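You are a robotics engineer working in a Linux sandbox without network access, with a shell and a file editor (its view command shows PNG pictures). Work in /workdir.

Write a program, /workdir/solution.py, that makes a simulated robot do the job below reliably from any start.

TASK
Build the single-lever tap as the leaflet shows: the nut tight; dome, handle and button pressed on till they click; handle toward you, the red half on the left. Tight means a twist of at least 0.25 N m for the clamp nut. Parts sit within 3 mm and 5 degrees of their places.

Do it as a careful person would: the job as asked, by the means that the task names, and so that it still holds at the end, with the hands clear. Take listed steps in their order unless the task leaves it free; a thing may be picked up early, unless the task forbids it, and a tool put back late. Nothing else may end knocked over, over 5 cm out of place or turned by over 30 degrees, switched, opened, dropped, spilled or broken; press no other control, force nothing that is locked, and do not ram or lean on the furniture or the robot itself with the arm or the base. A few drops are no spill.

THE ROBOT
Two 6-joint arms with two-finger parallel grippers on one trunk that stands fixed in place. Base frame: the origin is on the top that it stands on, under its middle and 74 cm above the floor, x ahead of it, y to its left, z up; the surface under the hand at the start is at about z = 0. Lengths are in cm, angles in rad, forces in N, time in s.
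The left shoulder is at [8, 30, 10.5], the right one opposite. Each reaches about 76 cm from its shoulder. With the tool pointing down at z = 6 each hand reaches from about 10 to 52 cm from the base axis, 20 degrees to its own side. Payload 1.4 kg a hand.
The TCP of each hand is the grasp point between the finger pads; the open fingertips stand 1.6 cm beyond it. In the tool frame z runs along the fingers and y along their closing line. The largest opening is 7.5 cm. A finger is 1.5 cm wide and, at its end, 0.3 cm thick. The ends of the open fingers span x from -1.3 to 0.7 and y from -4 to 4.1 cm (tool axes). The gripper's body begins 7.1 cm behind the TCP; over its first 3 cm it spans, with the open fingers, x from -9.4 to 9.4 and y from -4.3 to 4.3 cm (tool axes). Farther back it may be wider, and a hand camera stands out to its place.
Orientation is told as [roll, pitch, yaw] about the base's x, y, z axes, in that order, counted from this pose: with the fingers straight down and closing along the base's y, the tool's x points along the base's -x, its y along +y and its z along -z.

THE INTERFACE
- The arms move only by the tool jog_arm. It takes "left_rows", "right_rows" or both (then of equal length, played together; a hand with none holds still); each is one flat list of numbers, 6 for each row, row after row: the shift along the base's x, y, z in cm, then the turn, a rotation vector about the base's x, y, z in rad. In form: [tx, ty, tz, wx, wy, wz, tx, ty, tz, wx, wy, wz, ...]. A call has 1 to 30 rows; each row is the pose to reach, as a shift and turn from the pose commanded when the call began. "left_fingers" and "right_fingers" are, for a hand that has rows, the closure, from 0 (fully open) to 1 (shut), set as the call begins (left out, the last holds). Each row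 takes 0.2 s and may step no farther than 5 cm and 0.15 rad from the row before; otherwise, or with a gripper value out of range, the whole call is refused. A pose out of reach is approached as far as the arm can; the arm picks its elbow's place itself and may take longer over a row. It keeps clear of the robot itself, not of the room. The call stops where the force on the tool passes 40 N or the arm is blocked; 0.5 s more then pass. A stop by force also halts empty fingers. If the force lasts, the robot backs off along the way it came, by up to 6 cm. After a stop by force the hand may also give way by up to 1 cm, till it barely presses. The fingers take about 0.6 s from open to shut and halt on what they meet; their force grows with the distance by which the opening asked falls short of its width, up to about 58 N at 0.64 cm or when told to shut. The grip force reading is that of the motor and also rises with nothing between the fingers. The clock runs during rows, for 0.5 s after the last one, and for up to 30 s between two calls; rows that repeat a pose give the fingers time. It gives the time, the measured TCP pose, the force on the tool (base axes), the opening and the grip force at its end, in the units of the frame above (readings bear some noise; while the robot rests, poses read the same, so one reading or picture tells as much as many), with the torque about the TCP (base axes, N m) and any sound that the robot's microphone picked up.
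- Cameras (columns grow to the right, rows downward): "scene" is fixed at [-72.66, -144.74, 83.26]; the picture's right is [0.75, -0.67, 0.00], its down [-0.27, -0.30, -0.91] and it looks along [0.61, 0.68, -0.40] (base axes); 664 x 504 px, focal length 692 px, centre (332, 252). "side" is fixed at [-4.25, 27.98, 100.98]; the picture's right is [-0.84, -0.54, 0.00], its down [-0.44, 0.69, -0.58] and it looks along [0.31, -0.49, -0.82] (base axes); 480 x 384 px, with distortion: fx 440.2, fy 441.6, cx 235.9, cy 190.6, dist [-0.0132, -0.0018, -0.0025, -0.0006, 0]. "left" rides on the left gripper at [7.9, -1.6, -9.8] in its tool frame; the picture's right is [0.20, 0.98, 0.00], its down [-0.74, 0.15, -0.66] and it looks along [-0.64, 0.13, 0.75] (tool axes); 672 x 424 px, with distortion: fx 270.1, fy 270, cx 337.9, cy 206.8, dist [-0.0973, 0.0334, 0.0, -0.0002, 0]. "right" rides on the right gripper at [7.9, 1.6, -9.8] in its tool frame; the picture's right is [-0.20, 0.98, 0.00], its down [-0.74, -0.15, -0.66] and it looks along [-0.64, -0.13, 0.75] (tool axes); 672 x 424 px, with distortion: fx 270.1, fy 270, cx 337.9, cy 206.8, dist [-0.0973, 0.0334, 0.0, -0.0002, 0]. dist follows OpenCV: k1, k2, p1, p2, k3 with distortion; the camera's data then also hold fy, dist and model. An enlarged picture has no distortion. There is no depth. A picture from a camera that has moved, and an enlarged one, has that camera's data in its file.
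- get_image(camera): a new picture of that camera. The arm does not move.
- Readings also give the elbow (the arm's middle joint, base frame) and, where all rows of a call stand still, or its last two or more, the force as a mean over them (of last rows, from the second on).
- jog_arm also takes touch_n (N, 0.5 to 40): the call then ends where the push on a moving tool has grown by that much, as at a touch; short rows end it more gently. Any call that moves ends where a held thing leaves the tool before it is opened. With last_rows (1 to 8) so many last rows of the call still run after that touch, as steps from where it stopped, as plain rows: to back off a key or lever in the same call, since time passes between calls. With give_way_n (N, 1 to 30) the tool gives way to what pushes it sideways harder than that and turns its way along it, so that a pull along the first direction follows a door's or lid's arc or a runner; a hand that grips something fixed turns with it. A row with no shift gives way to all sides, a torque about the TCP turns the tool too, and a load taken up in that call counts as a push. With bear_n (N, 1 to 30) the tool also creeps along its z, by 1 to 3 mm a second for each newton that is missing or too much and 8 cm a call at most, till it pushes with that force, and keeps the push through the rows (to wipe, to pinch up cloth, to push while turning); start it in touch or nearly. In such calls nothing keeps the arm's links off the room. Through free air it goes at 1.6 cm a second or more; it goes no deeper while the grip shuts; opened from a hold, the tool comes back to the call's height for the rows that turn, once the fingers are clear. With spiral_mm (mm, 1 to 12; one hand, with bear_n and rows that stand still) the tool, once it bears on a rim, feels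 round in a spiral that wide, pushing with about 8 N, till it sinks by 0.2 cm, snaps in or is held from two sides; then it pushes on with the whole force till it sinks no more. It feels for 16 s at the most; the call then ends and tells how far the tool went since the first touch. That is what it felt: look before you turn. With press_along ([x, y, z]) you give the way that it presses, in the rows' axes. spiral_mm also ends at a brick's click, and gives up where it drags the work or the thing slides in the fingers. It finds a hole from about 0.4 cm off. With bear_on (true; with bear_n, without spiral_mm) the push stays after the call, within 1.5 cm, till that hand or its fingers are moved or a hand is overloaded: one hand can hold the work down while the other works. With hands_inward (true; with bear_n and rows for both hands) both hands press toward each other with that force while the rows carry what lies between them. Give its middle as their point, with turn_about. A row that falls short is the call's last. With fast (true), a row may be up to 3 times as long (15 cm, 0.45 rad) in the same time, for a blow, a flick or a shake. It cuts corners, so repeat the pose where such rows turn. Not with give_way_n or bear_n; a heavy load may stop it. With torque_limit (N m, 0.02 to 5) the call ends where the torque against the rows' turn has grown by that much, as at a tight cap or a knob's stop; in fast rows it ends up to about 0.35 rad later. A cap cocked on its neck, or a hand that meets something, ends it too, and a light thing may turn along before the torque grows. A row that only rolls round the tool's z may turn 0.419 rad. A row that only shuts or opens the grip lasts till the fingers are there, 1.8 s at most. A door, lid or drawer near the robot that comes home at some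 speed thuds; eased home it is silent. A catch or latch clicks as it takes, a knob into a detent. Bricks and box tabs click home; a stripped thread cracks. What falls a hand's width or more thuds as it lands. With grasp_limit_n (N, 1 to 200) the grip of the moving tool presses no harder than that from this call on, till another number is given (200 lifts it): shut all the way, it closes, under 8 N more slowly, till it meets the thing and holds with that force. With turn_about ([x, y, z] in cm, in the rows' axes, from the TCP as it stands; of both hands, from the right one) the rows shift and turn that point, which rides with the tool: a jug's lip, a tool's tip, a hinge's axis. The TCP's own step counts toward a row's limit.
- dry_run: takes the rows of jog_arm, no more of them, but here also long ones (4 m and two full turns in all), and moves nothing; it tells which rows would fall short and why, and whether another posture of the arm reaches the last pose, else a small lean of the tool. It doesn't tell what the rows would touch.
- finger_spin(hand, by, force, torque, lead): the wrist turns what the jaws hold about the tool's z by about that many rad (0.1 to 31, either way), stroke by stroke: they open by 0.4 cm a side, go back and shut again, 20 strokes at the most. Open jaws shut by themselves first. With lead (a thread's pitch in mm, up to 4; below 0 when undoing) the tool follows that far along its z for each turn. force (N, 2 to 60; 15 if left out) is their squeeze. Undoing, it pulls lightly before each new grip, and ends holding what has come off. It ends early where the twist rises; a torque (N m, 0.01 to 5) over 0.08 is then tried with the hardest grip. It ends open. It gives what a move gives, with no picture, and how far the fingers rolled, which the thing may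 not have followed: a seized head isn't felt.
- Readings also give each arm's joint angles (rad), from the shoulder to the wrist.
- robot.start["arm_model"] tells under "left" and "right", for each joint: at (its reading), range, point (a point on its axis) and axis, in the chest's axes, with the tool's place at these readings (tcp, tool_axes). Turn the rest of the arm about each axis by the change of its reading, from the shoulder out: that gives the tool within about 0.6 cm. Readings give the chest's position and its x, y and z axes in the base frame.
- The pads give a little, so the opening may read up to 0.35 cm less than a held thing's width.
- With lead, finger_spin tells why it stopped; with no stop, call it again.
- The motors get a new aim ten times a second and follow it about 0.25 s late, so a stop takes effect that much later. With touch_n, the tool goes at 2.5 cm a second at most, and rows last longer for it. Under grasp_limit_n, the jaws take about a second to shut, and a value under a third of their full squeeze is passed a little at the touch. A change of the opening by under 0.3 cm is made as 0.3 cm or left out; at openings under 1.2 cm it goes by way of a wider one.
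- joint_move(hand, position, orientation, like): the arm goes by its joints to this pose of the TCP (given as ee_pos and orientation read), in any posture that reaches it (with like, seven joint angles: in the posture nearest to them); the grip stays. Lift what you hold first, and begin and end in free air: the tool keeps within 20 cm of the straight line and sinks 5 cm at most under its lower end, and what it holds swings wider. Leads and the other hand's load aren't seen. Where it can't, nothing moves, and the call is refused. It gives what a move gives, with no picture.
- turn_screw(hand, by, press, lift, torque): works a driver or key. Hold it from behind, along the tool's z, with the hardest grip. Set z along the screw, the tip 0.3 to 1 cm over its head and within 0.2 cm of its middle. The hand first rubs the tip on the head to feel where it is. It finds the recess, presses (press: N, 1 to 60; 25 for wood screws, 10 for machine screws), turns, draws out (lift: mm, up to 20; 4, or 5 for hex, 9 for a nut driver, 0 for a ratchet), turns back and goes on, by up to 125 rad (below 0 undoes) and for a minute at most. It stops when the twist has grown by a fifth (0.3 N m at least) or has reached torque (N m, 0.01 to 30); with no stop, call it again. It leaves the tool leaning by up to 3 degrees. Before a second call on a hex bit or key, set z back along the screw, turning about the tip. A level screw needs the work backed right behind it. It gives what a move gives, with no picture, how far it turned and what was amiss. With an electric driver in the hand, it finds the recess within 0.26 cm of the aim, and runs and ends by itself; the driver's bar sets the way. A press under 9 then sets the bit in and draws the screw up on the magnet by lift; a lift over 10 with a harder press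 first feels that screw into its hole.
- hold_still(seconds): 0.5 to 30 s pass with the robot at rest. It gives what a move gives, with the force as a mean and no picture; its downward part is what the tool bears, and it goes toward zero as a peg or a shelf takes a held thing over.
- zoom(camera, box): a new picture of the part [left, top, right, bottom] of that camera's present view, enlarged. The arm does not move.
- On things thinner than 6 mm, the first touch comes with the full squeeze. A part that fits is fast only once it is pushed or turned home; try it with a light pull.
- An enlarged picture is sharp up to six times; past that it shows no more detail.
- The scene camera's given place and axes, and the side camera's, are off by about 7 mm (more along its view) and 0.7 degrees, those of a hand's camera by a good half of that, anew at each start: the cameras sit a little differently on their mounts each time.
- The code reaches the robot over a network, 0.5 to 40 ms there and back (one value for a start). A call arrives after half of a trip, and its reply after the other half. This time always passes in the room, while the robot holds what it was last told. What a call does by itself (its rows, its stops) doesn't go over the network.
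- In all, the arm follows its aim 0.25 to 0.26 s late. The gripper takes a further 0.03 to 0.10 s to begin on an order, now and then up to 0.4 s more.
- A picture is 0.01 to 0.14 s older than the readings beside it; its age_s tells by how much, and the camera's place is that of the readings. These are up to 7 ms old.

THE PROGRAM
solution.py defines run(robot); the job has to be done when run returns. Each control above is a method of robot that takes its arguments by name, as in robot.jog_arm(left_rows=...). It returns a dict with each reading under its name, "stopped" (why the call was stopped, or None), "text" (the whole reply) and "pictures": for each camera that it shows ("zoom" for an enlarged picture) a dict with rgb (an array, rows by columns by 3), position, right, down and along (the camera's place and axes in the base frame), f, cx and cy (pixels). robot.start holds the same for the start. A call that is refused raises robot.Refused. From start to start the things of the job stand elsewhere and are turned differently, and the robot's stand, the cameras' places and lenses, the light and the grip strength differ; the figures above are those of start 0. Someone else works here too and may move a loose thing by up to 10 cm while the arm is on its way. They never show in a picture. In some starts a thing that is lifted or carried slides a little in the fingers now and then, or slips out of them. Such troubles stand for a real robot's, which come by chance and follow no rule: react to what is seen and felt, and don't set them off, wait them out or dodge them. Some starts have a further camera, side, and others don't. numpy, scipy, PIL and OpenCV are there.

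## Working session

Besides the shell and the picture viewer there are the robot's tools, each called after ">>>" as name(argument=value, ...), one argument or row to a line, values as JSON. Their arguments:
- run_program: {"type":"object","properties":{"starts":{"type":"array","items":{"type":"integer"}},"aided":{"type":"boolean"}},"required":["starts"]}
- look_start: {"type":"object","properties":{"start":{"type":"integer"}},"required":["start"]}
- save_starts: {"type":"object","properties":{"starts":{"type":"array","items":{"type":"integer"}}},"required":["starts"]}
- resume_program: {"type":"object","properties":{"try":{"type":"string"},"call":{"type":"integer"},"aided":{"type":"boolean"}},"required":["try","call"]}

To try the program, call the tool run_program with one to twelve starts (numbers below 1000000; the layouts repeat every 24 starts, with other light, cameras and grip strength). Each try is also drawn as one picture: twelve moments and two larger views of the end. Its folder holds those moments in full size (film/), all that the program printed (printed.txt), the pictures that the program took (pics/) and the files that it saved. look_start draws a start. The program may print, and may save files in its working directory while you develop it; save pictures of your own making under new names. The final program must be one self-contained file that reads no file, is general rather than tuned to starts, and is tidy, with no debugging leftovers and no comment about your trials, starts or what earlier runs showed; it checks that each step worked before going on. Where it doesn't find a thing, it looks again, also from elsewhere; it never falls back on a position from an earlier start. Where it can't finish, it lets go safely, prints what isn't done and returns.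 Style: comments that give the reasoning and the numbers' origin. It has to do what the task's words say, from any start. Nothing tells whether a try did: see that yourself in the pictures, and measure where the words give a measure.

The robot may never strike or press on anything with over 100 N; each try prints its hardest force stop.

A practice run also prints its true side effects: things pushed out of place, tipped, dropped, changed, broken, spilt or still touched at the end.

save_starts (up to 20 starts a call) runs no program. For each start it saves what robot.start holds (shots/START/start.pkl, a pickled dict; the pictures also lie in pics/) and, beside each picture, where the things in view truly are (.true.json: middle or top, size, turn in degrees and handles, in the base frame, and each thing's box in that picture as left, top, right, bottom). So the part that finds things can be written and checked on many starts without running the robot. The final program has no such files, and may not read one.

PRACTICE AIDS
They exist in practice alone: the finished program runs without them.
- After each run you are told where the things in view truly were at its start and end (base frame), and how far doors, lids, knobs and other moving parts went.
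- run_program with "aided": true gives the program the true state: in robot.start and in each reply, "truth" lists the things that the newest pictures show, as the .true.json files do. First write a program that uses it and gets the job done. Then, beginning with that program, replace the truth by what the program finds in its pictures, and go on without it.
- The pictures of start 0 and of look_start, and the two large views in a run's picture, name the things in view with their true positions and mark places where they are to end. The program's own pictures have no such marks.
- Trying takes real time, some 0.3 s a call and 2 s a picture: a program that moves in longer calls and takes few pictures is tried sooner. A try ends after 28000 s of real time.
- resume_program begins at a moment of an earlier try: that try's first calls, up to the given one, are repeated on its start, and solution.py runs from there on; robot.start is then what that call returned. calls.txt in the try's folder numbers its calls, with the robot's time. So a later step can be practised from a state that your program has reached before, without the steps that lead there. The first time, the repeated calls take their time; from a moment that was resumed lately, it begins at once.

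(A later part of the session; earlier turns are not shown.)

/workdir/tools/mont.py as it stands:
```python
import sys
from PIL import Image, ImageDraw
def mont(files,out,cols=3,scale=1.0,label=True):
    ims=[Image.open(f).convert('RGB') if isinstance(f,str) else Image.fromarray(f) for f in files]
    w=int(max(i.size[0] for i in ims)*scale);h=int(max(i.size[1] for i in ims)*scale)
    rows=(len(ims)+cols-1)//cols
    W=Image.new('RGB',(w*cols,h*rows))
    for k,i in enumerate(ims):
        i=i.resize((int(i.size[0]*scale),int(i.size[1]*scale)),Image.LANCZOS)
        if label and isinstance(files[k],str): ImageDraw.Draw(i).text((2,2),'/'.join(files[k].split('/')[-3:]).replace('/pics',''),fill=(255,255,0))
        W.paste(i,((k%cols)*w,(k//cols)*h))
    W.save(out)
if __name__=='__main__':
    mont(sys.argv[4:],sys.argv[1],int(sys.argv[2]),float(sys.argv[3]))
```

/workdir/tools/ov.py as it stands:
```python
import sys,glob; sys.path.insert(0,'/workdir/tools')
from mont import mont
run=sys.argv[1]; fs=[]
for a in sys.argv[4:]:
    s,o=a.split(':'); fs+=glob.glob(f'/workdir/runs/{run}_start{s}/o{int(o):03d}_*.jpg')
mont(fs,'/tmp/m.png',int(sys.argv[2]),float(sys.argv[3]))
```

>>> run_program(
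  starts=[0,1,3,4,5,7,8,10,11,12],
  aided=true,
)

```text
start 0: the program ran to its end; ended at 159 s after 112 calls; force stops 0; side effects: none; picture: runs/023_start0/film.png
truly, at the start (base frame, cm): base ring middle [28.4, -24.1, 0.6], turned -95.0 degrees; glide ring middle [18.0, 5.1, 1.8], turned -12.0 degrees; tap spout middle [48.3, 15.0, 2.0], turned 94.0 degrees; glide ring middle [16.1, -3.7, 1.8], turned -12.0 degrees; tap cartridge middle [57.5, -49.3, 3.0], turned 61.0 degrees; clamp nut middle [22.6, -35.9, 1.3], turned -31.0 degrees; dome cover middle [25.8, -64.2, 1.8], turned 6.0 degrees; tap handle middle [27.0, -46.1, 1.7], turned 131.0 degrees; red and blue button middle [41.3, -34.2, 0.5], turned -99.0 degrees; single-lever tap leaflet middle [60.0, -20.2, 13.3], turned -88.0 degrees; peg board middle [41.2, 4.9, 2.9], turned -96.0 degrees; ribbed board middle [17.0, 0.7, 0.8], turned -102.0 degrees
truly, at the end (base frame, cm): base ring middle [37.0, -25.5, 2.4], turned -80.0 degrees; glide ring middle [18.0, 5.1, 1.8], turned -12.0 degrees; tap spout middle [48.3, 15.0, 2.0], turned 94.0 degrees; glide ring middle [37.0, -25.5, 3.1], turned -75.0 degrees; tap cartridge middle [57.5, -49.3, 3.0], turned 61.0 degrees; clamp nut middle [22.6, -35.9, 1.3], turned -31.0 degrees; dome cover middle [25.8, -64.2, 1.8], turned 6.0 degrees; tap handle middle [27.0, -46.1, 1.7], turned 131.0 degrees; red and blue button middle [41.3, -34.2, 0.5], turned -99.0 degrees
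spout: no hand can get at the spout
spout: no hand can get at the spout
spout: no hand can get at the spout
spout: no hand can get at the spout
spout: no hand can get at the spout
spout: no hand can get at the spout
spout: no hand can get at the spout
spout: no hand can get at the spout
Not done: the spout isn't fitted; the glide ring isn't fitted; the cartridge isn't fitted; the nut isn't fitted; the dome isn't fitted; the handle isn't fitted; the button isn't fitted.

start 1: the program ran to its end; ended at 639 s after 394 calls; force stops 0; side effects: none; picture: runs/023_start1/film.png
truly, at the start (base frame, cm): base ring middle [22.2, 22.4, 0.6], turned -46.0 degrees; glide ring middle [24.4, 47.5, 1.8], turned -25.0 degrees; tap spout middle [48.9, 24.3, 2.6], turned 6.0 degrees; glide ring middle [20.6, 39.4, 1.8], turned -25.0 degrees; tap cartridge middle [47.5, -21.3, 3.0], turned 175.0 degrees; clamp nut middle [49.7, -0.3, 1.3], turned 81.0 degrees; dome cover middle [16.2, -2.0, 1.8], turned 102.0 degrees; tap handle middle [39.4, -5.4, 1.7], turned -14.0 degrees; red and blue button middle [44.6, 16.9, 0.5], turned 9.0 degrees; peg board middle [47.7, 47.8, 2.9], turned -102.0 degrees; ribbed board middle [22.5, 43.5, 0.8], turned -115.0 degrees; single-lever tap leaflet middle [65.8, 13.1, 13.3], turned -90.0 degrees
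truly, at the end (base frame, cm): base ring middle [37.0, 14.5, 2.3], turned -15.0 degrees; glide ring middle [37.0, 14.5, 3.1], turned -75.0 degrees; tap spout middle [29.4, 14.3, 7.7], turned -89.0 degrees; glide ring middle [37.0, 14.5, 8.4], turned -22.0 degrees; tap cartridge middle [36.8, 14.5, 11.0], turned -90.0 degrees; clamp nut middle [37.0, 14.5, 10.5], turned 64.0 degrees; dome cover middle [16.2, -2.0, 1.8], turned 102.0 degrees; tap handle middle [39.4, -5.4, 1.7], turned -14.0 degrees; red and blue button middle [44.6, 16.9, 0.5], turned 9.0 degrees; ribbed board middle [22.8, 43.2, 0.8], turned -112.0 degrees; peg board middle [47.7, 47.8, 2.9], turned -102.0 degrees
dome: the dome isn't where it was
dome: the dome isn't where it was
dome: the dome isn't where it was
dome: the dome isn't where it was
dome: the dome isn't where it was
dome: the dome isn't where it was
dome: the dome isn't where it was
dome: the dome isn't where it was
Not done: the dome isn't fitted; the handle isn't fitted; the button isn't fitted.

start 3: the program ran to its end; ended at 626 s after 403 calls; force stops 0; side effects: none; picture: runs/023_start3/film.png
truly, at the start (base frame, cm): base ring middle [34.1, 34.5, 0.6], turned 62.0 degrees; glide ring middle [57.6, 48.4, 1.8], turned -39.0 degrees; tap spout middle [64.4, 37.4, 5.8], turned 142.0 degrees; glide ring middle [52.0, 41.4, 1.8], turned -39.0 degrees; tap cartridge middle [43.8, 15.3, 3.0], turned 77.0 degrees; clamp nut middle [16.3, -5.4, 1.3], turned 47.0 degrees; dome cover middle [26.8, 27.0, 1.8], turned 170.0 degrees; tap handle middle [24.8, 6.1, 1.7], turned -155.0 degrees; red and blue button middle [16.7, 11.0, 0.5], turned -135.0 degrees; ribbed board middle [54.8, 44.9, 0.8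], turned -129.0 degrees; peg board middle [63.7, 36.5, 2.9], turned -128.0 degrees; single-lever tap leaflet middle [52.3, -1.5, 13.3], turned -132.0 degrees
truly, at the end (base frame, cm): base ring middle [36.4, 19.4, 2.3], turned 38.0 degrees; glide ring middle [36.4, 19.5, 8.3], turned -70.0 degrees; tap spout middle [31.0, 24.8, 7.7], turned -135.0 degrees; glide ring middle [36.4, 19.5, 3.1], turned -53.0 degrees; tap cartridge middle [43.8, 15.3, 3.0], turned 77.0 degrees; clamp nut middle [16.3, -5.4, 1.3], turned 47.0 degrees; dome cover middle [26.8, 27.0, 1.8], turned 170.0 degrees; tap handle middle [24.8, 6.1, 1.7], turned -155.0 degrees; red and blue button middle [16.7, 11.0, 0.5], turned -135.0 degrees; single-lever tap leaflet middle [52.3, -1.5, 13.3], turned -132.0 degrees
spout: stopped in row 10 (left hand): the held thing left the tool; the commanded pose is now the measured one
cartridge: the cartridge isn't to be found
cartridge: the cartridge isn't to be found
cartridge: the cartridge isn't to be found
cartridge: the cartridge isn't to be found
cartridge: the cartridge isn't to be found
cartridge: the cartridge isn't to be found
cartridge: the cartridge isn't to be found
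cartridge: the cartridge isn't to be found
Not done: the cartridge isn't fitted; the nut isn't fitted; the dome isn't fitted; the handle isn't fitted; the button isn't fitted.

start 4: the program ran to its end; ended at 1384 s after 728 calls; force stops 0; side effects: none; picture: runs/023_start4/film.png
truly, at the start (base frame, cm): base ring middle [41.0, 35.4, 0.6], turned -45.0 degrees; glide ring middle [46.5, 56.2, 1.8], turned -31.0 degrees; tap spout middle [40.4, 33.7, 2.3], turned 143.0 degrees; glide ring middle [41.8, 48.4, 1.8], turned -31.0 degrees; tap cartridge middle [49.2, 19.5, 3.0], turned 69.0 degrees; clamp nut middle [19.5, 12.8, 1.3], turned -163.0 degrees; dome cover middle [26.1, -1.1, 1.8], turned 112.0 degrees; tap handle middle [42.1, 10.0, 1.7], turned -43.0 degrees; red and blue button middle [32.2, 10.1, 0.5], turned -65.0 degrees; peg board middle [62.6, 35.7, 2.9], turned -135.0 degrees; ribbed board middle [44.1, 52.3, 0.8], turned -121.0 degrees; single-lever tap leaflet middle [50.9, -5.2, 13.3], turned -136.0 degrees
truly, at the end (base frame, cm): base ring middle [36.4, 19.5, 2.3], turned -74.0 degrees; glide ring middle [36.4, 19.4, 8.3], turned -75.0 degrees; tap spout middle [31.0, 24.9, 7.7], turned -135.0 degrees; glide ring middle [36.4, 19.4, 3.1], turned -59.0 degrees; tap cartridge middle [36.2, 19.6, 11.0], turned -137.0 degrees; clamp nut middle [36.4, 19.4, 10.5], turned -168.0 degrees; dome cover middle [36.4, 19.4, 10.4], turned 155.0 degrees; tap handle middle [34.2, 21.7, 14.4], turned -136.0 degrees; red and blue button middle [36.3, 19.5, 15.2], turned -136.0 degrees; ribbed board middle [43.5, 52.5, 0.8], turned -115.0 degrees; single-lever tap leaflet middle [50.9, -5.2, 13.3], turned -136.0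 degrees
base ring: the base ring doesn't slide on
spout: the fingers met something on their way to the spout
The tap is built.

start 5: the program ran to its end; ended at 468 s after 249 calls; force stops 0; side effects: none; picture: runs/023_start5/film.png
truly, at the start (base frame, cm): base ring middle [25.4, -7.8, 0.6], turned -132.0 degrees; glide ring middle [18.1, 22.8, 1.8], turned -8.0 degrees; tap spout middle [55.9, 37.5, 2.0], turned 167.0 degrees; glide ring middle [16.8, 13.9, 1.8], turned -8.0 degrees; tap cartridge middle [37.3, -36.0, 3.0], turned 142.0 degrees; clamp nut middle [32.6, -22.1, 1.3], turned -57.0 degrees; dome cover middle [44.7, -20.9, 1.8], turned -33.0 degrees; tap handle middle [48.5, 5.2, 1.7], turned -58.0 degrees; red and blue button middle [31.3, -15.9, 0.5], turned -98.0 degrees; peg board middle [50.2, 25.4, 2.9], turned -90.0 degrees; ribbed board middle [17.5, 18.4, 0.8], turned -98.0 degrees; single-lever tap leaflet middle [66.4, -7.6, 13.3], turned -91.0 degrees
truly, at the end (base frame, cm): base ring middle [37.0, -5.5, 2.4], turned -135.0 degrees; glide ring middle [18.1, 22.8, 1.8], turned -8.0 degrees; tap spout middle [17.4, -8.0, 2.0], turned 149.0 degrees; glide ring middle [37.0, -5.5, 3.1], turned 7.0 degrees; tap cartridge middle [37.3, -36.0, 3.0], turned 142.0 degrees; clamp nut middle [32.6, -22.1, 1.3], turned -57.0 degrees; dome cover middle [44.7, -20.9, 1.8], turned -33.0 degrees; tap handle middle [48.5, 5.2, 1.7], turned -58.0 degrees; red and blue button middle [31.3, -15.9, 0.5], turned -98.0 degrees; ribbed board middle [17.5, 18.4, 0.8], turned -98.0 degrees
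spout: the fingers met something on their way to the spout
spout: the fingers met something on their way to the spout
spout: the fingers met something on their way to the spout
spout: the fingers met something on their way to the spout
spout: the fingers met something on their way to the spout
spout: the fingers met something on their way to the spout
spout: the fingers met something on their way to the spout
spout: the fingers met something on their way to the spout
Not done: the spout isn't fitted; the glide ring isn't fitted; the cartridge isn't fitted; the nut isn't fitted; the dome isn't fitted; the handle isn't fitted; the button isn't fitted.

start 7: the program ran to its end; ended at 140 s after 109 calls; force stops 0; side effects: none; picture: runs/023_start7/film.png
truly, at the start (base frame, cm): base ring middle [2.3, -15.7, 0.6], turned -159.0 degrees; glide ring middle [11.8, -3.2, 1.8], turned 53.0 degrees; tap spout middle [23.8, -27.0, 2.6], turned -112.0 degrees; glide ring middle [19.1, -8.6, 1.8], turned 53.0 degrees; tap cartridge middle [50.5, -28.1, 3.0], turned -65.0 degrees; clamp nut middle [39.9, -43.7, 1.3], turned -60.0 degrees; dome cover middle [66.8, -51.8, 1.8], turned -165.0 degrees; tap handle middle [46.2, -58.3, 1.7], turned -59.0 degrees; red and blue button middle [42.0, -32.4, 0.5], turned 75.0 degrees; single-lever tap leaflet middle [55.9, -10.9, 13.3], turned -39.0 degrees; peg board middle [20.8, 6.0, 2.9], turned -45.0 degrees; ribbed board middle [15.5, -5.9, 0.8], turned -37.0 degrees
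truly, at the end (base frame, cm): base ring middle [2.3, -15.7, 0.6], turned -159.0 degrees; glide ring middle [11.8, -3.2, 1.8], turned 53.0 degrees; tap spout middle [23.8, -27.0, 2.6], turned -112.0 degrees; glide ring middle [19.1, -8.6, 1.8], turned 53.0 degrees; tap cartridge middle [50.5, -28.1, 3.0], turned -65.0 degrees; clamp nut middle [39.9, -43.7, 1.3], turned -60.0 degrees; dome cover middle [66.8, -51.8, 1.8], turned -165.0 degrees; tap handle middle [46.2, -58.3, 1.7], turned -59.0 degrees; peg board middle [20.8, 6.0, 2.9], turned -45.0 degrees; ribbed board middle [15.5, -5.9, 0.8], turned -37.0 degrees
base ring: the hand doesn't get to its place
base ring: the hand doesn't get to its place
base ring: the hand doesn't get to its place
base ring: the hand doesn't get to its place
base ring: the hand doesn't get to its place
base ring: the hand doesn't get to its place
base ring: the hand doesn't get to its place
base ring: the hand doesn't get to its place
Not done: the base ring isn't fitted; the glide ring isn't fitted; the spout isn't fitted; the glide ring isn't fitted; the cartridge isn't fitted; the nut isn't fitted; the dome isn't fitted; the handle isn't fitted; the button isn't fitted.

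start 8: the program ran to its end; ended at 181 s after 128 calls; force stops 0; side effects: none; picture: runs/023_start8/film.png
truly, at the start (base frame, cm): base ring middle [52.1, 20.3, 0.6], turned 135.0 degrees; glide ring middle [38.5, 51.0, 1.8], turned -16.0 degrees; tap spout middle [65.6, 30.3, 2.6], turned -61.0 degrees; glide ring middle [36.0, 42.4, 1.8], turned -16.0 degrees; tap cartridge middle [25.8, 5.4, 3.0], turned 69.0 degrees; clamp nut middle [43.3, 14.4, 1.3], turned 148.0 degrees; dome cover middle [15.8, 13.6, 1.8], turned 6.0 degrees; tap handle middle [38.5, 30.3, 1.7], turned -41.0 degrees; red and blue button middle [18.1, -7.2, 0.5], turned -168.0 degrees; ribbed board middle [37.3, 46.7, 0.8], turned -106.0 degrees; peg board middle [65.7, 34.7, 2.9], turned -128.0 degrees; single-lever tap leaflet middle [54.0, -1.5, 13.3], turned -136.0 degrees
truly, at the end (base frame, cm): base ring middle [36.4, 19.5, 2.4], turned 151.0 degrees; glide ring middle [38.3, 51.0, 1.8], turned -14.0 degrees; tap spout middle [65.6, 30.3, 2.6], turned -61.0 degrees; glide ring middle [36.4, 19.5, 3.1], turned -60.0 degrees; tap cartridge middle [25.8, 5.4, 3.0], turned 69.0 degrees; clamp nut middle [43.3, 14.4, 1.3], turned 148.0 degrees; dome cover middle [15.8, 13.6, 1.8], turned 6.0 degrees; tap handle middle [38.5, 30.3, 1.7], turned -41.0 degrees; red and blue button middle [18.1, -7.2, 0.5], turned -168.0 degrees; ribbed board middle [37.1, 46.7, 0.8], turned -104.0 degrees; single-lever tap leaflet middle [54.0, -1.5, 13.3], turned -136.0 degrees
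spout: no hand can get at the spout
spout: no hand can get at the spout
spout: no hand can get at the spout
spout: no hand can get at the spout
spout: no hand can get at the spout
spout: no hand can get at the spout
spout: no hand can get at the spout
spout: no hand can get at the spout
Not done: the spout isn't fitted; the glide ring isn't fitted; the cartridge isn't fitted; the nut isn't fitted; the dome isn't fitted; the handle isn't fitted; the button isn't fitted.

start 10: the program ran to its end; ended at 859 s after 525 calls; force stops 0; side effects: none; picture: runs/023_start10/film.png
truly, at the start (base frame, cm): base ring middle [18.5, 9.9, 0.6], turned 125.0 degrees; glide ring middle [28.7, 19.2, 1.8], turned 1.0 degrees; tap spout middle [48.9, 29.4, 3.2], turned -121.0 degrees; glide ring middle [28.8, 10.2, 1.8], turned 1.0 degrees; tap cartridge middle [23.2, -31.2, 3.0], turned 135.0 degrees; clamp nut middle [53.5, -35.9, 1.3], turned -8.0 degrees; dome cover middle [34.7, -31.1, 1.8], turned 92.0 degrees; tap handle middle [45.1, -14.5, 1.7], turned -17.0 degrees; red and blue button middle [28.2, -14.8, 0.5], turned -109.0 degrees; peg board middle [42.3, 31.6, 2.9], turned -105.0 degrees; ribbed board middle [28.7, 14.7, 0.8], turned -89.0 degrees; single-lever tap leaflet middle [63.3, -4.2, 13.3], turned -85.0 degrees
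truly, at the end (base frame, cm): base ring middle [37.1, -5.5, 2.3], turned 98.0 degrees; glide ring middle [37.0, -5.5, 8.3], turned -15.0 degrees; tap spout middle [29.4, -5.4, 7.7], turned -91.0 degrees; glide ring middle [37.0, -5.6, 3.1], turned 8.0 degrees; tap cartridge middle [36.8, -5.5, 11.0], turned -91.0 degrees; clamp nut middle [37.0, -5.5, 10.5], turned 15.0 degrees; dome cover middle [34.7, -31.1, 1.8], turned 92.0 degrees; tap handle middle [45.1, -14.5, 1.7], turned -17.0 degrees; red and blue button middle [28.2, -14.8, 0.5], turned -109.0 degrees; ribbed board middle [28.7, 14.6, 0.8], turned -89.0 degrees; peg board middle [42.3, 31.6, 2.9], turned -105.0 degrees; single-lever tap leaflet middle [63.3, -4.2, 13.3], turned -85.0 degrees
nut: stopped in row 4 (right hand): the held thing left the tool; the commanded pose is now the measured one
nut: the nut isn't to be found
nut: the nut isn't to be found
nut: the nut isn't to be found
nut: the nut isn't to be found
nut: the nut isn't to be found
nut: the nut isn't to be found
nut: the nut isn't to be found
Not done: the nut isn't fitted; the dome isn't fitted; the handle isn't fitted; the button isn't fitted.

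start 11: the program ran to its end; ended at 1039 s after 558 calls; force stops 0; side effects: none; picture: runs/023_start11/film.png
truly, at the start (base frame, cm): base ring middle [33.1, 23.6, 0.6], turned -166.0 degrees; glide ring middle [23.4, 9.3, 1.8], turned -3.0 degrees; tap spout middle [45.3, 9.1, 5.8], turned -180.0 degrees; glide ring middle [22.9, 0.3, 1.8], turned -3.0 degrees; tap cartridge middle [24.1, -11.1, 3.0], turned -106.0 degrees; clamp nut middle [17.3, -20.9, 1.3], turned 121.0 degrees; dome cover middle [35.3, -47.1, 1.8], turned 104.0 degrees; tap handle middle [36.4, -32.2, 1.7], turned -29.0 degrees; red and blue button middle [25.3, -30.8, 0.5], turned -167.0 degrees; single-lever tap leaflet middle [58.7, -26.6, 13.3], turned -96.0 degrees; peg board middle [45.3, 8.0, 2.9], turned -90.0 degrees; ribbed board middle [23.1, 4.8, 0.8], turned -93.0 degrees
truly, at the end (base frame, cm): base ring middle [37.0, -15.5, 2.3], turned 149.0 degrees; glide ring middle [37.0, -15.5, 8.4], turned -23.0 degrees; tap spout middle [29.4, -15.5, 7.7], turned -90.0 degrees; glide ring middle [37.1, -15.5, 3.1], turned -24.0 degrees; tap cartridge middle [36.8, -15.5, 11.0], turned -90.0 degrees; clamp nut middle [37.0, -15.5, 10.5], turned 129.0 degrees; dome cover middle [37.0, -15.5, 10.4], turned 162.0 degrees; tap handle middle [33.8, -15.6, 14.4], turned -89.0 degrees; red and blue button middle [36.9, -15.5, 15.2], turned -89.0 degrees
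The tap is built.

start 12: the program ran to its end; ended at 1025 s after 561 calls; force stops 0; side effects: none; picture: runs/023_start12/film.png
truly, at the start (base frame, cm): base ring middle [38.6, 9.8, 0.6], turned 22.0 degrees; glide ring middle [56.9, 45.9, 1.8], turned -54.0 degrees; tap spout middle [33.5, 27.9, 2.2], turned 151.0 degrees; glide ring middle [49.6, 40.5, 1.8], turned -54.0 degrees; tap cartridge middle [46.7, 11.5, 3.0], turned -134.0 degrees; clamp nut middle [22.8, -1.8, 1.3], turned -147.0 degrees; dome cover middle [9.9, -7.2, 1.8], turned -45.0 degrees; tap handle middle [16.4, 15.4, 1.7], turned -69.0 degrees; red and blue button middle [11.6, 3.0, 0.5], turned 157.0 degrees; ribbed board middle [53.2, 43.2, 0.8], turned -144.0 degrees; peg board middle [62.6, 35.7, 2.9], turned -135.0 degrees; single-lever tap leaflet middle [64.1, 5.6, 13.3], turned -135.0 degrees
truly, at the end (base frame, cm): base ring middle [36.4, 19.5, 2.3], turned 37.0 degrees; glide ring middle [36.4, 19.5, 8.4], turned -63.0 degrees; tap spout middle [31.1, 24.9, 7.7], turned -136.0 degrees; glide ring middle [36.4, 19.5, 3.1], turned -48.0 degrees; tap cartridge middle [36.3, 19.5, 11.0], turned -135.0 degrees; clamp nut middle [36.4, 19.4, 10.5], turned -128.0 degrees; dome cover middle [36.4, 19.4, 10.4], turned -101.0 degrees; tap handle middle [34.1, 21.6, 14.4], turned -134.0 degrees; red and blue button middle [36.4, 19.4, 15.2], turned -135.0 degrees; ribbed board middle [53.2, 43.2, 0.8], turned -144.0 degrees
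spout: the fingers met something on their way to the spout
spout: the fingers met something on their way to the spout
spout: the fingers met something on their way to the spout
cartridge: the cartridge isn't where it was
button: the fingers met something on their way to the button
The tap is built.
```

```bash
cd /workdir; echo "--- 1 dome"; awk '/===== advance dome/,0' runs/023_start1/out.txt | grep -v "TRUE\|plan " | cut -c1-170 | head -16; echo "--- 3 cartridge"; grep -n "fit cartridge" runs/023_start3/out.txt | head -2 | cut -c1-190;  awk '/===== advance cartridge/,0' runs/023_start3/out.txt | grep -v "TRUE\|plan " | cut -c1-190 | head -14; grep -n "missing.*cartridge" runs/023_start3/out.txt | head -8 | cut -c1-140; echo "--- 7"; awk '/===== advance base/,0' runs/023_start7/out.txt | grep -v "TRUE" | cut -c1-170 | head -20
```

```text
--- 1 dome
[336 562s] ===== advance dome
[337 565s] view dome left [14.28  3.12 16.88] lean 0.35
[338 565s] SCAN left [ 1.26 -0.11  1.75  1.13  1.57 -0.  ] missing ['button'] o128
[339 565s]    fit dome score 0.49 n 341 surprise 1 [-0.22 -0.39  0.06 -0.06  0.1  -0.03] LOCATE o129
[339 565s] SETBACK the dome isn't where it was
[339 565s] SURVEY ['dome']
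[341 568s]    offers dome ['0.86/0.98 off 0']
[342 568s]    fit dome score 0.68 n 287 surprise 0 [ 0.06 -0.1   0.04 -0.06  0.11 -0.42] col 0.96 share 1.00 EX q 0.74 range 39 off 0.5 yaw -13 o130
[342 568s]    offers button ['0.65/0.56 off 0']
[343 568s]    fit button score 0.98 n 274 surprise 5 [ -0.01  -0.08  -0.02  -0.02   0.07 -18.75] col 0.49 share 0.74 EX q 0.72 range 47 off 0.6 yaw 1 o131
[343 568s] SCAN left [ 1.19 -0.41  1.75  1.48  1.56 -0.02] missing [] o132
[344 572s] view dome left [12.78  1.99 16.7 ] lean 0.33
[345 572s] SCAN left [ 1.35 -0.06  1.7   1.17  1.7   0.35] missing ['button'] o133
[346 572s]    fit dome score 0.46 n 341 surprise 0 [-0.06  0.15  0.03 -0.02  0.05 -2.29] LOCATE o134
[346 572s] SETBACK the dome isn't where it was
[346 572s] SURVEY ['dome']
--- 3 cartridge
16:[13 6s]    fit cartridge score 0.95 n 685 surprise 11 [ 1.33  1.28 -1.51 -2.6  -0.97 14.01] col 0.64 share 1.00 EX q 0.81 range 61 off 3.8 yaw -2 o10
[209 354s] ===== advance cartridge
[209 354s] SURVEY ['cartridge']
[211 357s] SCAN left [ 0.01 -0.23  1.83  1.53  1.57 -0.  ] missing ['cartridge'] o108
[213 359s] SCAN left [ 0.01 -0.41  1.77  1.49  1.57  0.  ] missing ['cartridge'] o109
[215 362s] SCAN left [ 0.6  -0.41  1.77  1.49  1.57 -0.01] missing ['cartridge'] o110
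[217 364s] SCAN left [ 0.6  -0.24  1.83  1.53  1.58 -0.  ] missing ['cartridge'] o111
[219 367s] SCAN right [ 1.2  -0.42  1.77  1.48  1.57  0.  ] missing ['cartridge'] o112
[221 369s] SCAN right [ 1.2  -0.25  1.83  1.53  1.57 -0.01] missing ['cartridge'] o113
[223 372s] SCAN left [-0.29 -0.41  1.77  1.49  1.58  0.01] missing ['cartridge'] o114
[225 375s] SCAN left [-0.59 -0.25  1.83  1.53  1.57  0.  ] missing ['cartridge'] o115
[227 377s] SCAN right [ 1.5  -0.24  1.84  1.53  1.57  0.  ] missing ['cartridge'] o116
[229 381s] SCAN right [ 2.4  -0.24  1.83  1.53  1.57 -0.  ] missing ['cartridge'] o117
[231 383s] SCAN right [ 2.11 -0.41  1.78  1.49  1.57  0.  ] missing ['cartridge'] o118
[233 385s] SCAN left [-0.9  -0.24  1.84  1.53  1.57 -0.  ] missing ['cartridge'] o119
14:[11 6s] SCAN left [ 0.01 -0.4   1.74  1.5   1.57  0.  ] missing ['glide ring', 'spout', 'cartridge', 'nut', 'dome', 'handle', 'button', '
32:[24 16s] SCAN left [-0.   -0.24  1.83  1.53  1.57 -0.  ] missing ['cartridge', 'nut', 'button', 'peg board'] o20
35:[27 19s] SCAN left [ 0.6  -0.4   1.77  1.49  1.57 -0.  ] missing ['cartridge', 'button', 'peg board'] o22
38:[30 22s] SCAN left [ 0.9  -0.41  1.77  1.49  1.57 -0.  ] missing ['cartridge', 'peg board'] o24
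39:[32 24s] SCAN left [ 0.9  -0.24  1.83  1.53  1.57  0.  ] missing ['cartridge', 'peg board'] o25
40:[34 28s] SCAN right [ 1.2  -0.24  1.83  1.53  1.57 -0.  ] missing ['cartridge', 'peg board'] o26
41:[36 30s] SCAN right [ 1.2  -0.41  1.77  1.49  1.57  0.  ] missing ['cartridge', 'peg board'] o27
42:[38 34s] SCAN left [-0.3  -0.41  1.77  1.49  1.58  0.  ] missing ['cartridge', 'peg board'] o28
--- 7
[35 24s] ===== advance base ring
[35 24s] plan base ring left cost 4.3 VIA lean 0.60 open 7.5 at [  2.95 -15.86] target [30.   -8.    0.    1.57]
[35 24s] plan base ring left cost 4.3 VIA lean 0.60 open 7.5 at [  2.95 -15.86] target [30.   -8.    0.    1.57]
[37 31s] view base ring left [  7.59 -10.11  14.03] lean 0.61
[38 31s]    offers base ring ['0.75/0.94 off 1']
[39 31s]    fit base ring score 0.90 n 691 surprise 12 [ 0.09  0.04  0.89 -0.31  1.01 -0.53] col 0.90 share 1.00 EX q 0.85 range 26 off 0.6 yaw -111 o30
[39 31s]    offers dome ['0.55/0.79 off 74']
[40 31s]    fit dome score 0.44 n 312 surprise 1 [ 0.15  0.1  -0.21  0.48 -0.1  -1.8 ] col 0.79 share 1.00 EX q 0.47 range 26 off 74.2 yaw -110 o31
[40 31s] SCAN left [ 1.42  0.21  1.59  0.9   1.15 -0.72] missing ['dome'] o32
[41 31s]    fit base ring score 0.90 n 692 surprise 13 [ 0.    0.    0.89 -0.34  0.99 -0.18] LOCATE o33
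[41 31s] located base ring off 0.66 [  2.51 -15.63  -0.  ]
[41 31s] plan base ring right cost 1.4 final lean 0.36 open 7.5 at [  2.51 -15.63] target [-0.    0.    1.8   1.57]
[43 42s] view base ring right [ -3.36 -14.91  12.86] lean 0.13
[44 42s] SCAN right [ 1.98 -0.43  2.14  1.44  1.66  1.68] missing ['dome'] o34
[45 42s]    fit base ring score 0.89 n 755 surprise 4 [ 1.27 -0.3   0.09  0.06  0.04 -0.78] LOCATE o35
[45 42s] located base ring off 1.31 [  3.75 -15.96   0.01]
[45 42s] plan base ring right cost 3.4 final lean 0.15 open 6.7 at [  3.75 -15.96] target [ 0.   0.   1.8 -0. ]
[45 42s] GRIP base ring right cost 3.4 final lean 0.15 open 6.7 at [  3.75 -15.96] target [ 0.   0.   1.8 -0. ]
[46 47s]   TEXT jog_arm right hand out of reach, approached as far as the arm can: row 18 (row 18: the arm would meet the robot's body; short by 0.5 cm and 0.017 rad)
[47 49s]   steady [ 0.09  0.27  0.48  0.94 -0.45 -0.09]
```

```bash
cd /workdir && echo "--- 10 nut"; grep -n -B8 -A12 "held thing left" runs/023_start10/out.txt | grep -v "TEXT" | cut -c1-170 | head -36; echo "--- 3 slip"; grep -n -B6 -A10 "SETBACK.*held thing left" runs/023_start3/out.txt | grep -v "TEXT" | cut -c1-170 | head -36
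```

```text
--- 10 nut
512-[332 559s]   play to 9.43 F 4 turn 1.16: z 9.69 [ 0.01  0.27  1.15 -0.74 67.69] F [1.3, 1.3, 5.5] M [-0.07, 0.01, 0.11] op 4.60
513-[333 560s]   play to 9.43 F 4 turn 0.92: z 9.67 [ 0.04  0.31  1.01 -1.48 56.41] F [1.6, 1.0, 4.5] M [-0.07, 0.03, 0.59] op 4.60
514-[334 562s]   play to 9.43 F 4 turn 0.85: z 9.66 [ 0.06  0.41  1.11 -1.63 52.9 ] F [-1.5, -0.3, 1.9] M [-0.01, -0.38, 0.45] op 4.64
515-[335 563s]   play to 9.43 F 4 turn 0.78: z 9.69 [ 0.09  0.54  1.23 -1.44 48.66] F [1.6, 0.9, 3.3] M [-0.03, -0.38, 0.39] op 4.64
516-[336 564s]   play to 9.43 F 4 turn 0.71: z 9.69 [ 0.15  0.8   2.04 -1.37 42.94] F [2.5, 2.5, 3.3] M [-0.09, 0.21, 0.25] op 4.60
517-[337 566s]   play to 9.43 F 4 turn 0.64: z 9.73 [ 0.23  0.93  2.18 -1.69 39.53] F [2.9, 1.5, 4.2] M [-0.06, 0.28, 0.41] op 4.56
518-[338 567s]   play to 9.43 F 4 turn 0.57: z 9.72 [ 0.31  1.09  2.43 -1.6  35.2 ] F [2.5, 2.6, 3.0] M [-0.02, 0.26, 0.31] op 4.48
519-[339 568s]   play to 9.43 F 4 turn 0.50: z 9.75 [ 0.39  1.17  2.6  -2.16 32.2 ] F [1.9, 2.4, 3.8] M [-0.04, 0.01, 0.39] op 4.48
521:[340 570s] SETBACK stopped in row 4 (right hand): the held thing left the tool; the commanded pose is now the measured one
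522-[341 572s] SURVEY ['nut']
523-[343 575s]    offers handle ['0.77/0.60 off 1']
524-[344 575s]    fit handle score 0.73 n 166 surprise 0 [ 0.02 -0.06 -0.01  0.01  0.03  0.97] col 0.59 share 0.95 EX q 0.63 range 47 off 1.1 yaw 2 o130
525-[344 575s] SCAN right [ 0.27 -0.42  1.79  1.5   1.55 -0.02] missing ['nut', 'handle'] o131
526-[346 578s]    offers handle ['0.57/0.57 off 34']
527-[347 578s]    fit handle score 0.36 n 180 surprise 0 [-0.42  0.31 -0.01  0.01  0.01  1.55] col 0.53 share 0.94 EX q 0.30 range 71 off 33.6 yaw -15 o132
528-[347 578s] SCAN right [ 0.58 -0.41  1.79  1.5   1.56 -0.01] missing ['nut', 'handle'] o133
529-[349 580s] SCAN right [ 1.2  -0.42  1.79  1.5   1.57  0.02] missing ['nut', 'handle'] o134
530-[351 585s] SCAN left [ 0.29 -0.41  1.75  1.49  1.57 -0.  ] missing ['nut', 'handle'] o135
531-[353 588s] SCAN left [ 1.19 -0.25  1.82  1.53  1.57 -0.01] missing ['nut', 'handle'] o136
532-[355 590s]    offers handle ['0.80/0.63 off 1']
533-[356 590s]    fit handle score 0.95 n 207 surprise 0 [-0.02 -0.04  0.   -0.02 -0.01 -1.14] col 0.67 share 0.93 EX q 0.87 range 47 off 1.1 yaw 0 o137
--- 3 slip
194-[121 183s]   steady [ 0.01 -0.03  0.05 -0.07 -0.16  0.01]
195-[122 186s]   steady [-0.06 -0.06 -0.23 -0.1   0.23 -0.05]
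196-[123 189s]   steady [ 0.11 -0.14  0.09 -0.06 -0.27  0.01]
197-[124 191s]   steady [-0.03  0.12  0.05 -0.04  0.07  0.16]
198-[125 193s] gripped True 5.45 53.7 [-0.02  0.74  1.17  0.7   1.62  0.07] [-0.01  0.01  0.04  0.04  0.14  0.13]
200:[126 195s] SETBACK stopped in row 10 (left hand): the held thing left the tool; the commanded pose is now the measured one
201-[127 196s] SURVEY ['spout']
202-[129 200s]    offers spout ['0.79/0.87 off 2', '0.71/0.84 off 7']
203-[130 200s]    fit spout score 0.89 n 298 surprise 11 [-2.73 -0.08  1.5  -4.27  1.26 -4.21] col 0.79 share 0.98 EX q 0.91 range 53 off 0.2 yaw 6 o71
204-[131 200s]    fit spout score 0.65 n 139 surprise 2 [-0.07 -1.07  0.4   3.33  2.25 -1.12] col 0.76 share 0.85 EX q 0.68 range 57 off 7.0 yaw -14 o72
205-[131 200s] SCAN left [-0.3  -0.41  1.76  1.48  1.57  0.  ] missing ['cartridge'] o73
206-[131 200s] plan spout left cost 4.4 VIA lean 0.72 open 7.3 at [60.13 30.65] target [40.4  34.38  0.94  2.09]
207-[131 200s] plan spout left cost 4.2 VIA lean 0.60 open 7.3 at [60.13 30.65] target [40.4  34.38  0.94  2.09]
208-[132 206s] view spout left [54.35 34.83 15.27] lean 0.64
209-[133 206s] SCAN left [-0.11  0.41  1.3   0.83  1.58  0.01] missing ['cartridge'] o74
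210-[134 206s]    fit spout score 0.81 n 323 surprise 0 [-0.15  0.02 -0.05  0.53  0.25  0.76] LOCATE o75
```

```bash
cd /workdir && python tools/ov.py 023 3 0.8 1:129 1:134 3:10 3:108 3:110 3:112 10:127 10:128 10:129; grep -n -A14 "TIGHTEN" runs/023_start10/out.txt | cut -c1-150 | head -8;  awk '/TIGHTEN/,/SETBACK/' runs/023_start10/out.txt | cut -c1-135 | awk 'NR%5==0' | head -30; sed -n 12,20p runs/023_start3/out.txt | cut -c1-220
```

```text
409:[215 364s] TIGHTEN nut
410-[216 366s]   play to 9.43 F 4 turn -0.24: z 9.53 [ -0.01   0.06   0.29  -0.05 -12.93] F [1.5, 1.4, 3.8] M [-0.25, 0.12, 0.07] op 4.67
411-[217 367s]   play to 9.43 F 4 turn -0.48: z 9.52 [  0.     0.07   0.26  -0.36 -27.17] F [0.1, -0.5, 1.6] M [0.15, -0.16, 0.06] op 4.67
412-[218 369s]   play to 9.43 F 4 turn -0.72: z 9.50 [ -0.01   0.07   0.25  -0.45 -40.93] F [-1.1, -0.3, 1.7] M [0.18, -0.13, 0.01] op 4.67
413-[219 370s]   play to 9.43 F 4 turn -0.96: z 9.47 [  0.02   0.06   0.05  -0.29 -54.96] F [-0.2, -0.9, 2.6] M [0.17, -0.14, 0.06] op 4.67
414-[220 371s]   play to 9.43 F 4 turn -1.20: z 9.45 [  0.06   0.02   0.09  -0.36 -68.47] F [-0.7, -0.5, 1.8] M [-0.05, -0.12, 0.03] op 4.67
415-[221 373s]   play to 9.43 F 4 turn -1.44: z 9.41 [ -0.03   0.06  -0.4   -0.07 -82.87] F [-1.9, -4.3, -1.3] M [0.2, -0.08, 0.05] op 4.67
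416-[222 374s]   play to 9.43 F 4 turn -1.60: z 9.42 [ -0.01   0.06  -0.29  -0.22 -91.55] F [1.1, -1.2, 1.9] M [-0.03, 0.22, 0.0] op 4.67
[219 370s]   play to 9.43 F 4 turn -0.96: z 9.47 [  0.02   0.06   0.05  -0.29 -54.96] F [-0.2, -0.9, 2.6] M [0.17, -0.14, 0.06] op 4.67
[225 383s]   play to 9.43 F 0 turn 1.40: z 9.84 [ 0.23  0.05  0.65 -0.31 79.87] F [3.0, 0.2, 1.1] M [0.0, 0.01, -0.04] op 6.16
[231 391s]   play to 9.43 F 4 turn 0.20: z 9.77 [-0.1   0.04  0.63  0.05 11.67] F [0.4, 0.5, 4.8] M [-0.1, 0.14, 0.05] op 4.60
[236 398s]   play to 9.43 F 4 turn -1.00: z 9.75 [ -0.02   0.06   0.44  -0.48 -56.7 ] F [-1.3, -0.1, 3.8] M [-0.1, -0.11, 0.02] op 4.60
[242 411s]   play to 9.43 F 0 turn 1.40: z 9.71 [ 0.1   0.11  0.88 -0.34 79.68] F [-2.2, -0.4, -0.4] M [0.01, 0.0, -0.02] op 6.19
[248 420s]   play to 9.43 F 4 turn 0.20: z 9.73 [-0.04  0.09  0.61  0.04 12.04] F [-0.7, 1.4, 5.3] M [-0.05, -0.15, 0.07] op 4.64
[253 426s]   play to 9.43 F 4 turn -1.00: z 9.69 [  0.     0.1    0.27  -0.23 -56.94] F [0.1, -1.0, 3.5] M [-0.15, 0.04, 0.03] op 4.64
[259 439s]   play to 9.43 F 0 turn 1.40: z 9.83 [ 0.14  0.1   0.73 -0.7  79.77] F [0.3, -0.4, 0.5] M [0.01, -0.01, -0.01] op 6.23
[265 448s]   play to 9.43 F 4 turn 0.20: z 9.80 [-0.08  0.06  0.52  0.11 12.04] F [-0.1, -0.7, 4.9] M [-0.08, -0.24, 0.07] op 4.67
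[270 455s]   play to 9.43 F 4 turn -1.00: z 9.75 [ -0.03   0.06   0.31  -0.44 -57.32] F [-1.3, -1.5, 4.0] M [0.19, -0.09, 0.05] op 4.67
[276 468s]   play to 9.43 F 0 turn 1.40: z 9.74 [ 0.12  0.05  0.76 -0.48 79.89] F [-1.2, 0.8, -0.9] M [0.04, -0.02, 0.02] op 6.16
[282 476s]   play to 9.43 F 4 turn 0.20: z 9.73 [-0.07  0.04  0.72 -0.01 11.78] F [0.0, -0.2, 5.5] M [-0.01, -0.1, 0.05] op 4.64
[287 483s]   play to 9.43 F 4 turn -1.00: z 9.67 [ -0.03   0.06   0.41  -0.37 -56.76] F [-1.0, -0.8, 3.0] M [0.0, -0.03, 0.0] op 4.64
[293 496s]   play to 9.43 F 0 turn 1.40: z 9.67 [ 0.11 -0.01  0.83 -0.33 79.68] F [-1.4, -0.2, -0.2] M [0.03, -0.03, -0.01] op 6.23
[299 504s]   play to 9.43 F 4 turn 0.20: z 9.68 [-0.09 -0.04  0.49 -0.09 12.22] F [0.3, -0.2, 5.0] M [-0.06, -0.12, 0.1] op 4.64
[304 511s]   play to 9.43 F 4 turn -1.00: z 9.64 [ -0.05   0.04   0.25  -0.37 -57.07] F [-1.3, -1.7, 3.7] M [0.04, -0.02, 0.04] op 4.64
[310 524s]   play to 9.43 F 0 turn 1.40: z 9.69 [ 0.13  0.02  0.94 -0.6  79.82] F [-1.4, -0.6, -0.1] M [-0.01, -0.03, 0.01] op 6.23
[316 532s]   play to 9.43 F 4 turn 0.20: z 9.77 [-0.14  0.    0.74 -0.25 11.52] F [1.7, 0.8, 6.2] M [-0.1, 0.14, 0.1] op 4.67
[321 539s]   play to 9.43 F 4 turn -1.00: z 9.70 [ -0.1    0.05   0.27  -0.43 -56.27] F [-1.2, -0.9, 3.7] M [0.04, -0.02, 0.14] op 4.67
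[326 546s]   play to 9.43 F 4 turn -1.52: z 9.58 [  0.16  -0.12  -0.74  -1.24 -85.19] F [0.7, -0.5, 2.9] M [-0.24, 0.24, 0.21] op 4.64
[333 560s]   play to 9.43 F 4 turn 0.92: z 9.67 [ 0.04  0.31  1.01 -1.48 56.41] F [1.6, 1.0, 4.5] M [-0.07, 0.03, 0.59] op 4.60
[338 567s]   play to 9.43 F 4 turn 0.57: z 9.72 [ 0.31  1.09  2.43 -1.6  35.2 ] F [2.5, 2.6, 3.0] M [-0.02, 0.26, 0.31] op 4.48
[10 6s]    offers dome ['0.77/0.88 off 1']
[11 6s]    fit dome score 0.62 n 364 surprise 0 [-0.04  0.01 -0.01  0.07  0.03 -0.82] col 0.90 share 0.88 EX q 0.67 range 33 off 0.5 yaw -82 o8
[11 6s] SCAN left [ 0.01 -0.4   1.74  1.5   1.57  0.  ] missing ['glide ring', 'spout', 'cartridge', 'nut', 'dome', 'handle', 'button', 'peg board', 'glide ring'] o9
[12 6s]    offers cartridge ['0.53/0.63 off 4']
[13 6s]    fit cartridge score 0.95 n 685 surprise 11 [ 1.33  1.28 -1.51 -2.6  -0.97 14.01] col 0.64 share 1.00 EX q 0.81 range 61 off 3.8 yaw -2 o10
[13 6s] SCAN right [ 0.01 -0.4   1.74  1.5   1.58  0.  ] missing ['glide ring', 'spout', 'nut', 'dome', 'handle', 'button', 'peg board', 'glide ring'] o11
[13 6s] SURVEY ['base ring', 'glide ring']
[15 12s]    offers peg board ['0.47/0.69 off 1']
[16 12s]    fit peg board score 0.40 n 336 surprise 1 [ 1.22 -1.1   0.09  0.05 -0.11 -3.13] col 0.55 share 1.00 EX q 0.33 range 57 off 2.4 yaw 4 o12
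```

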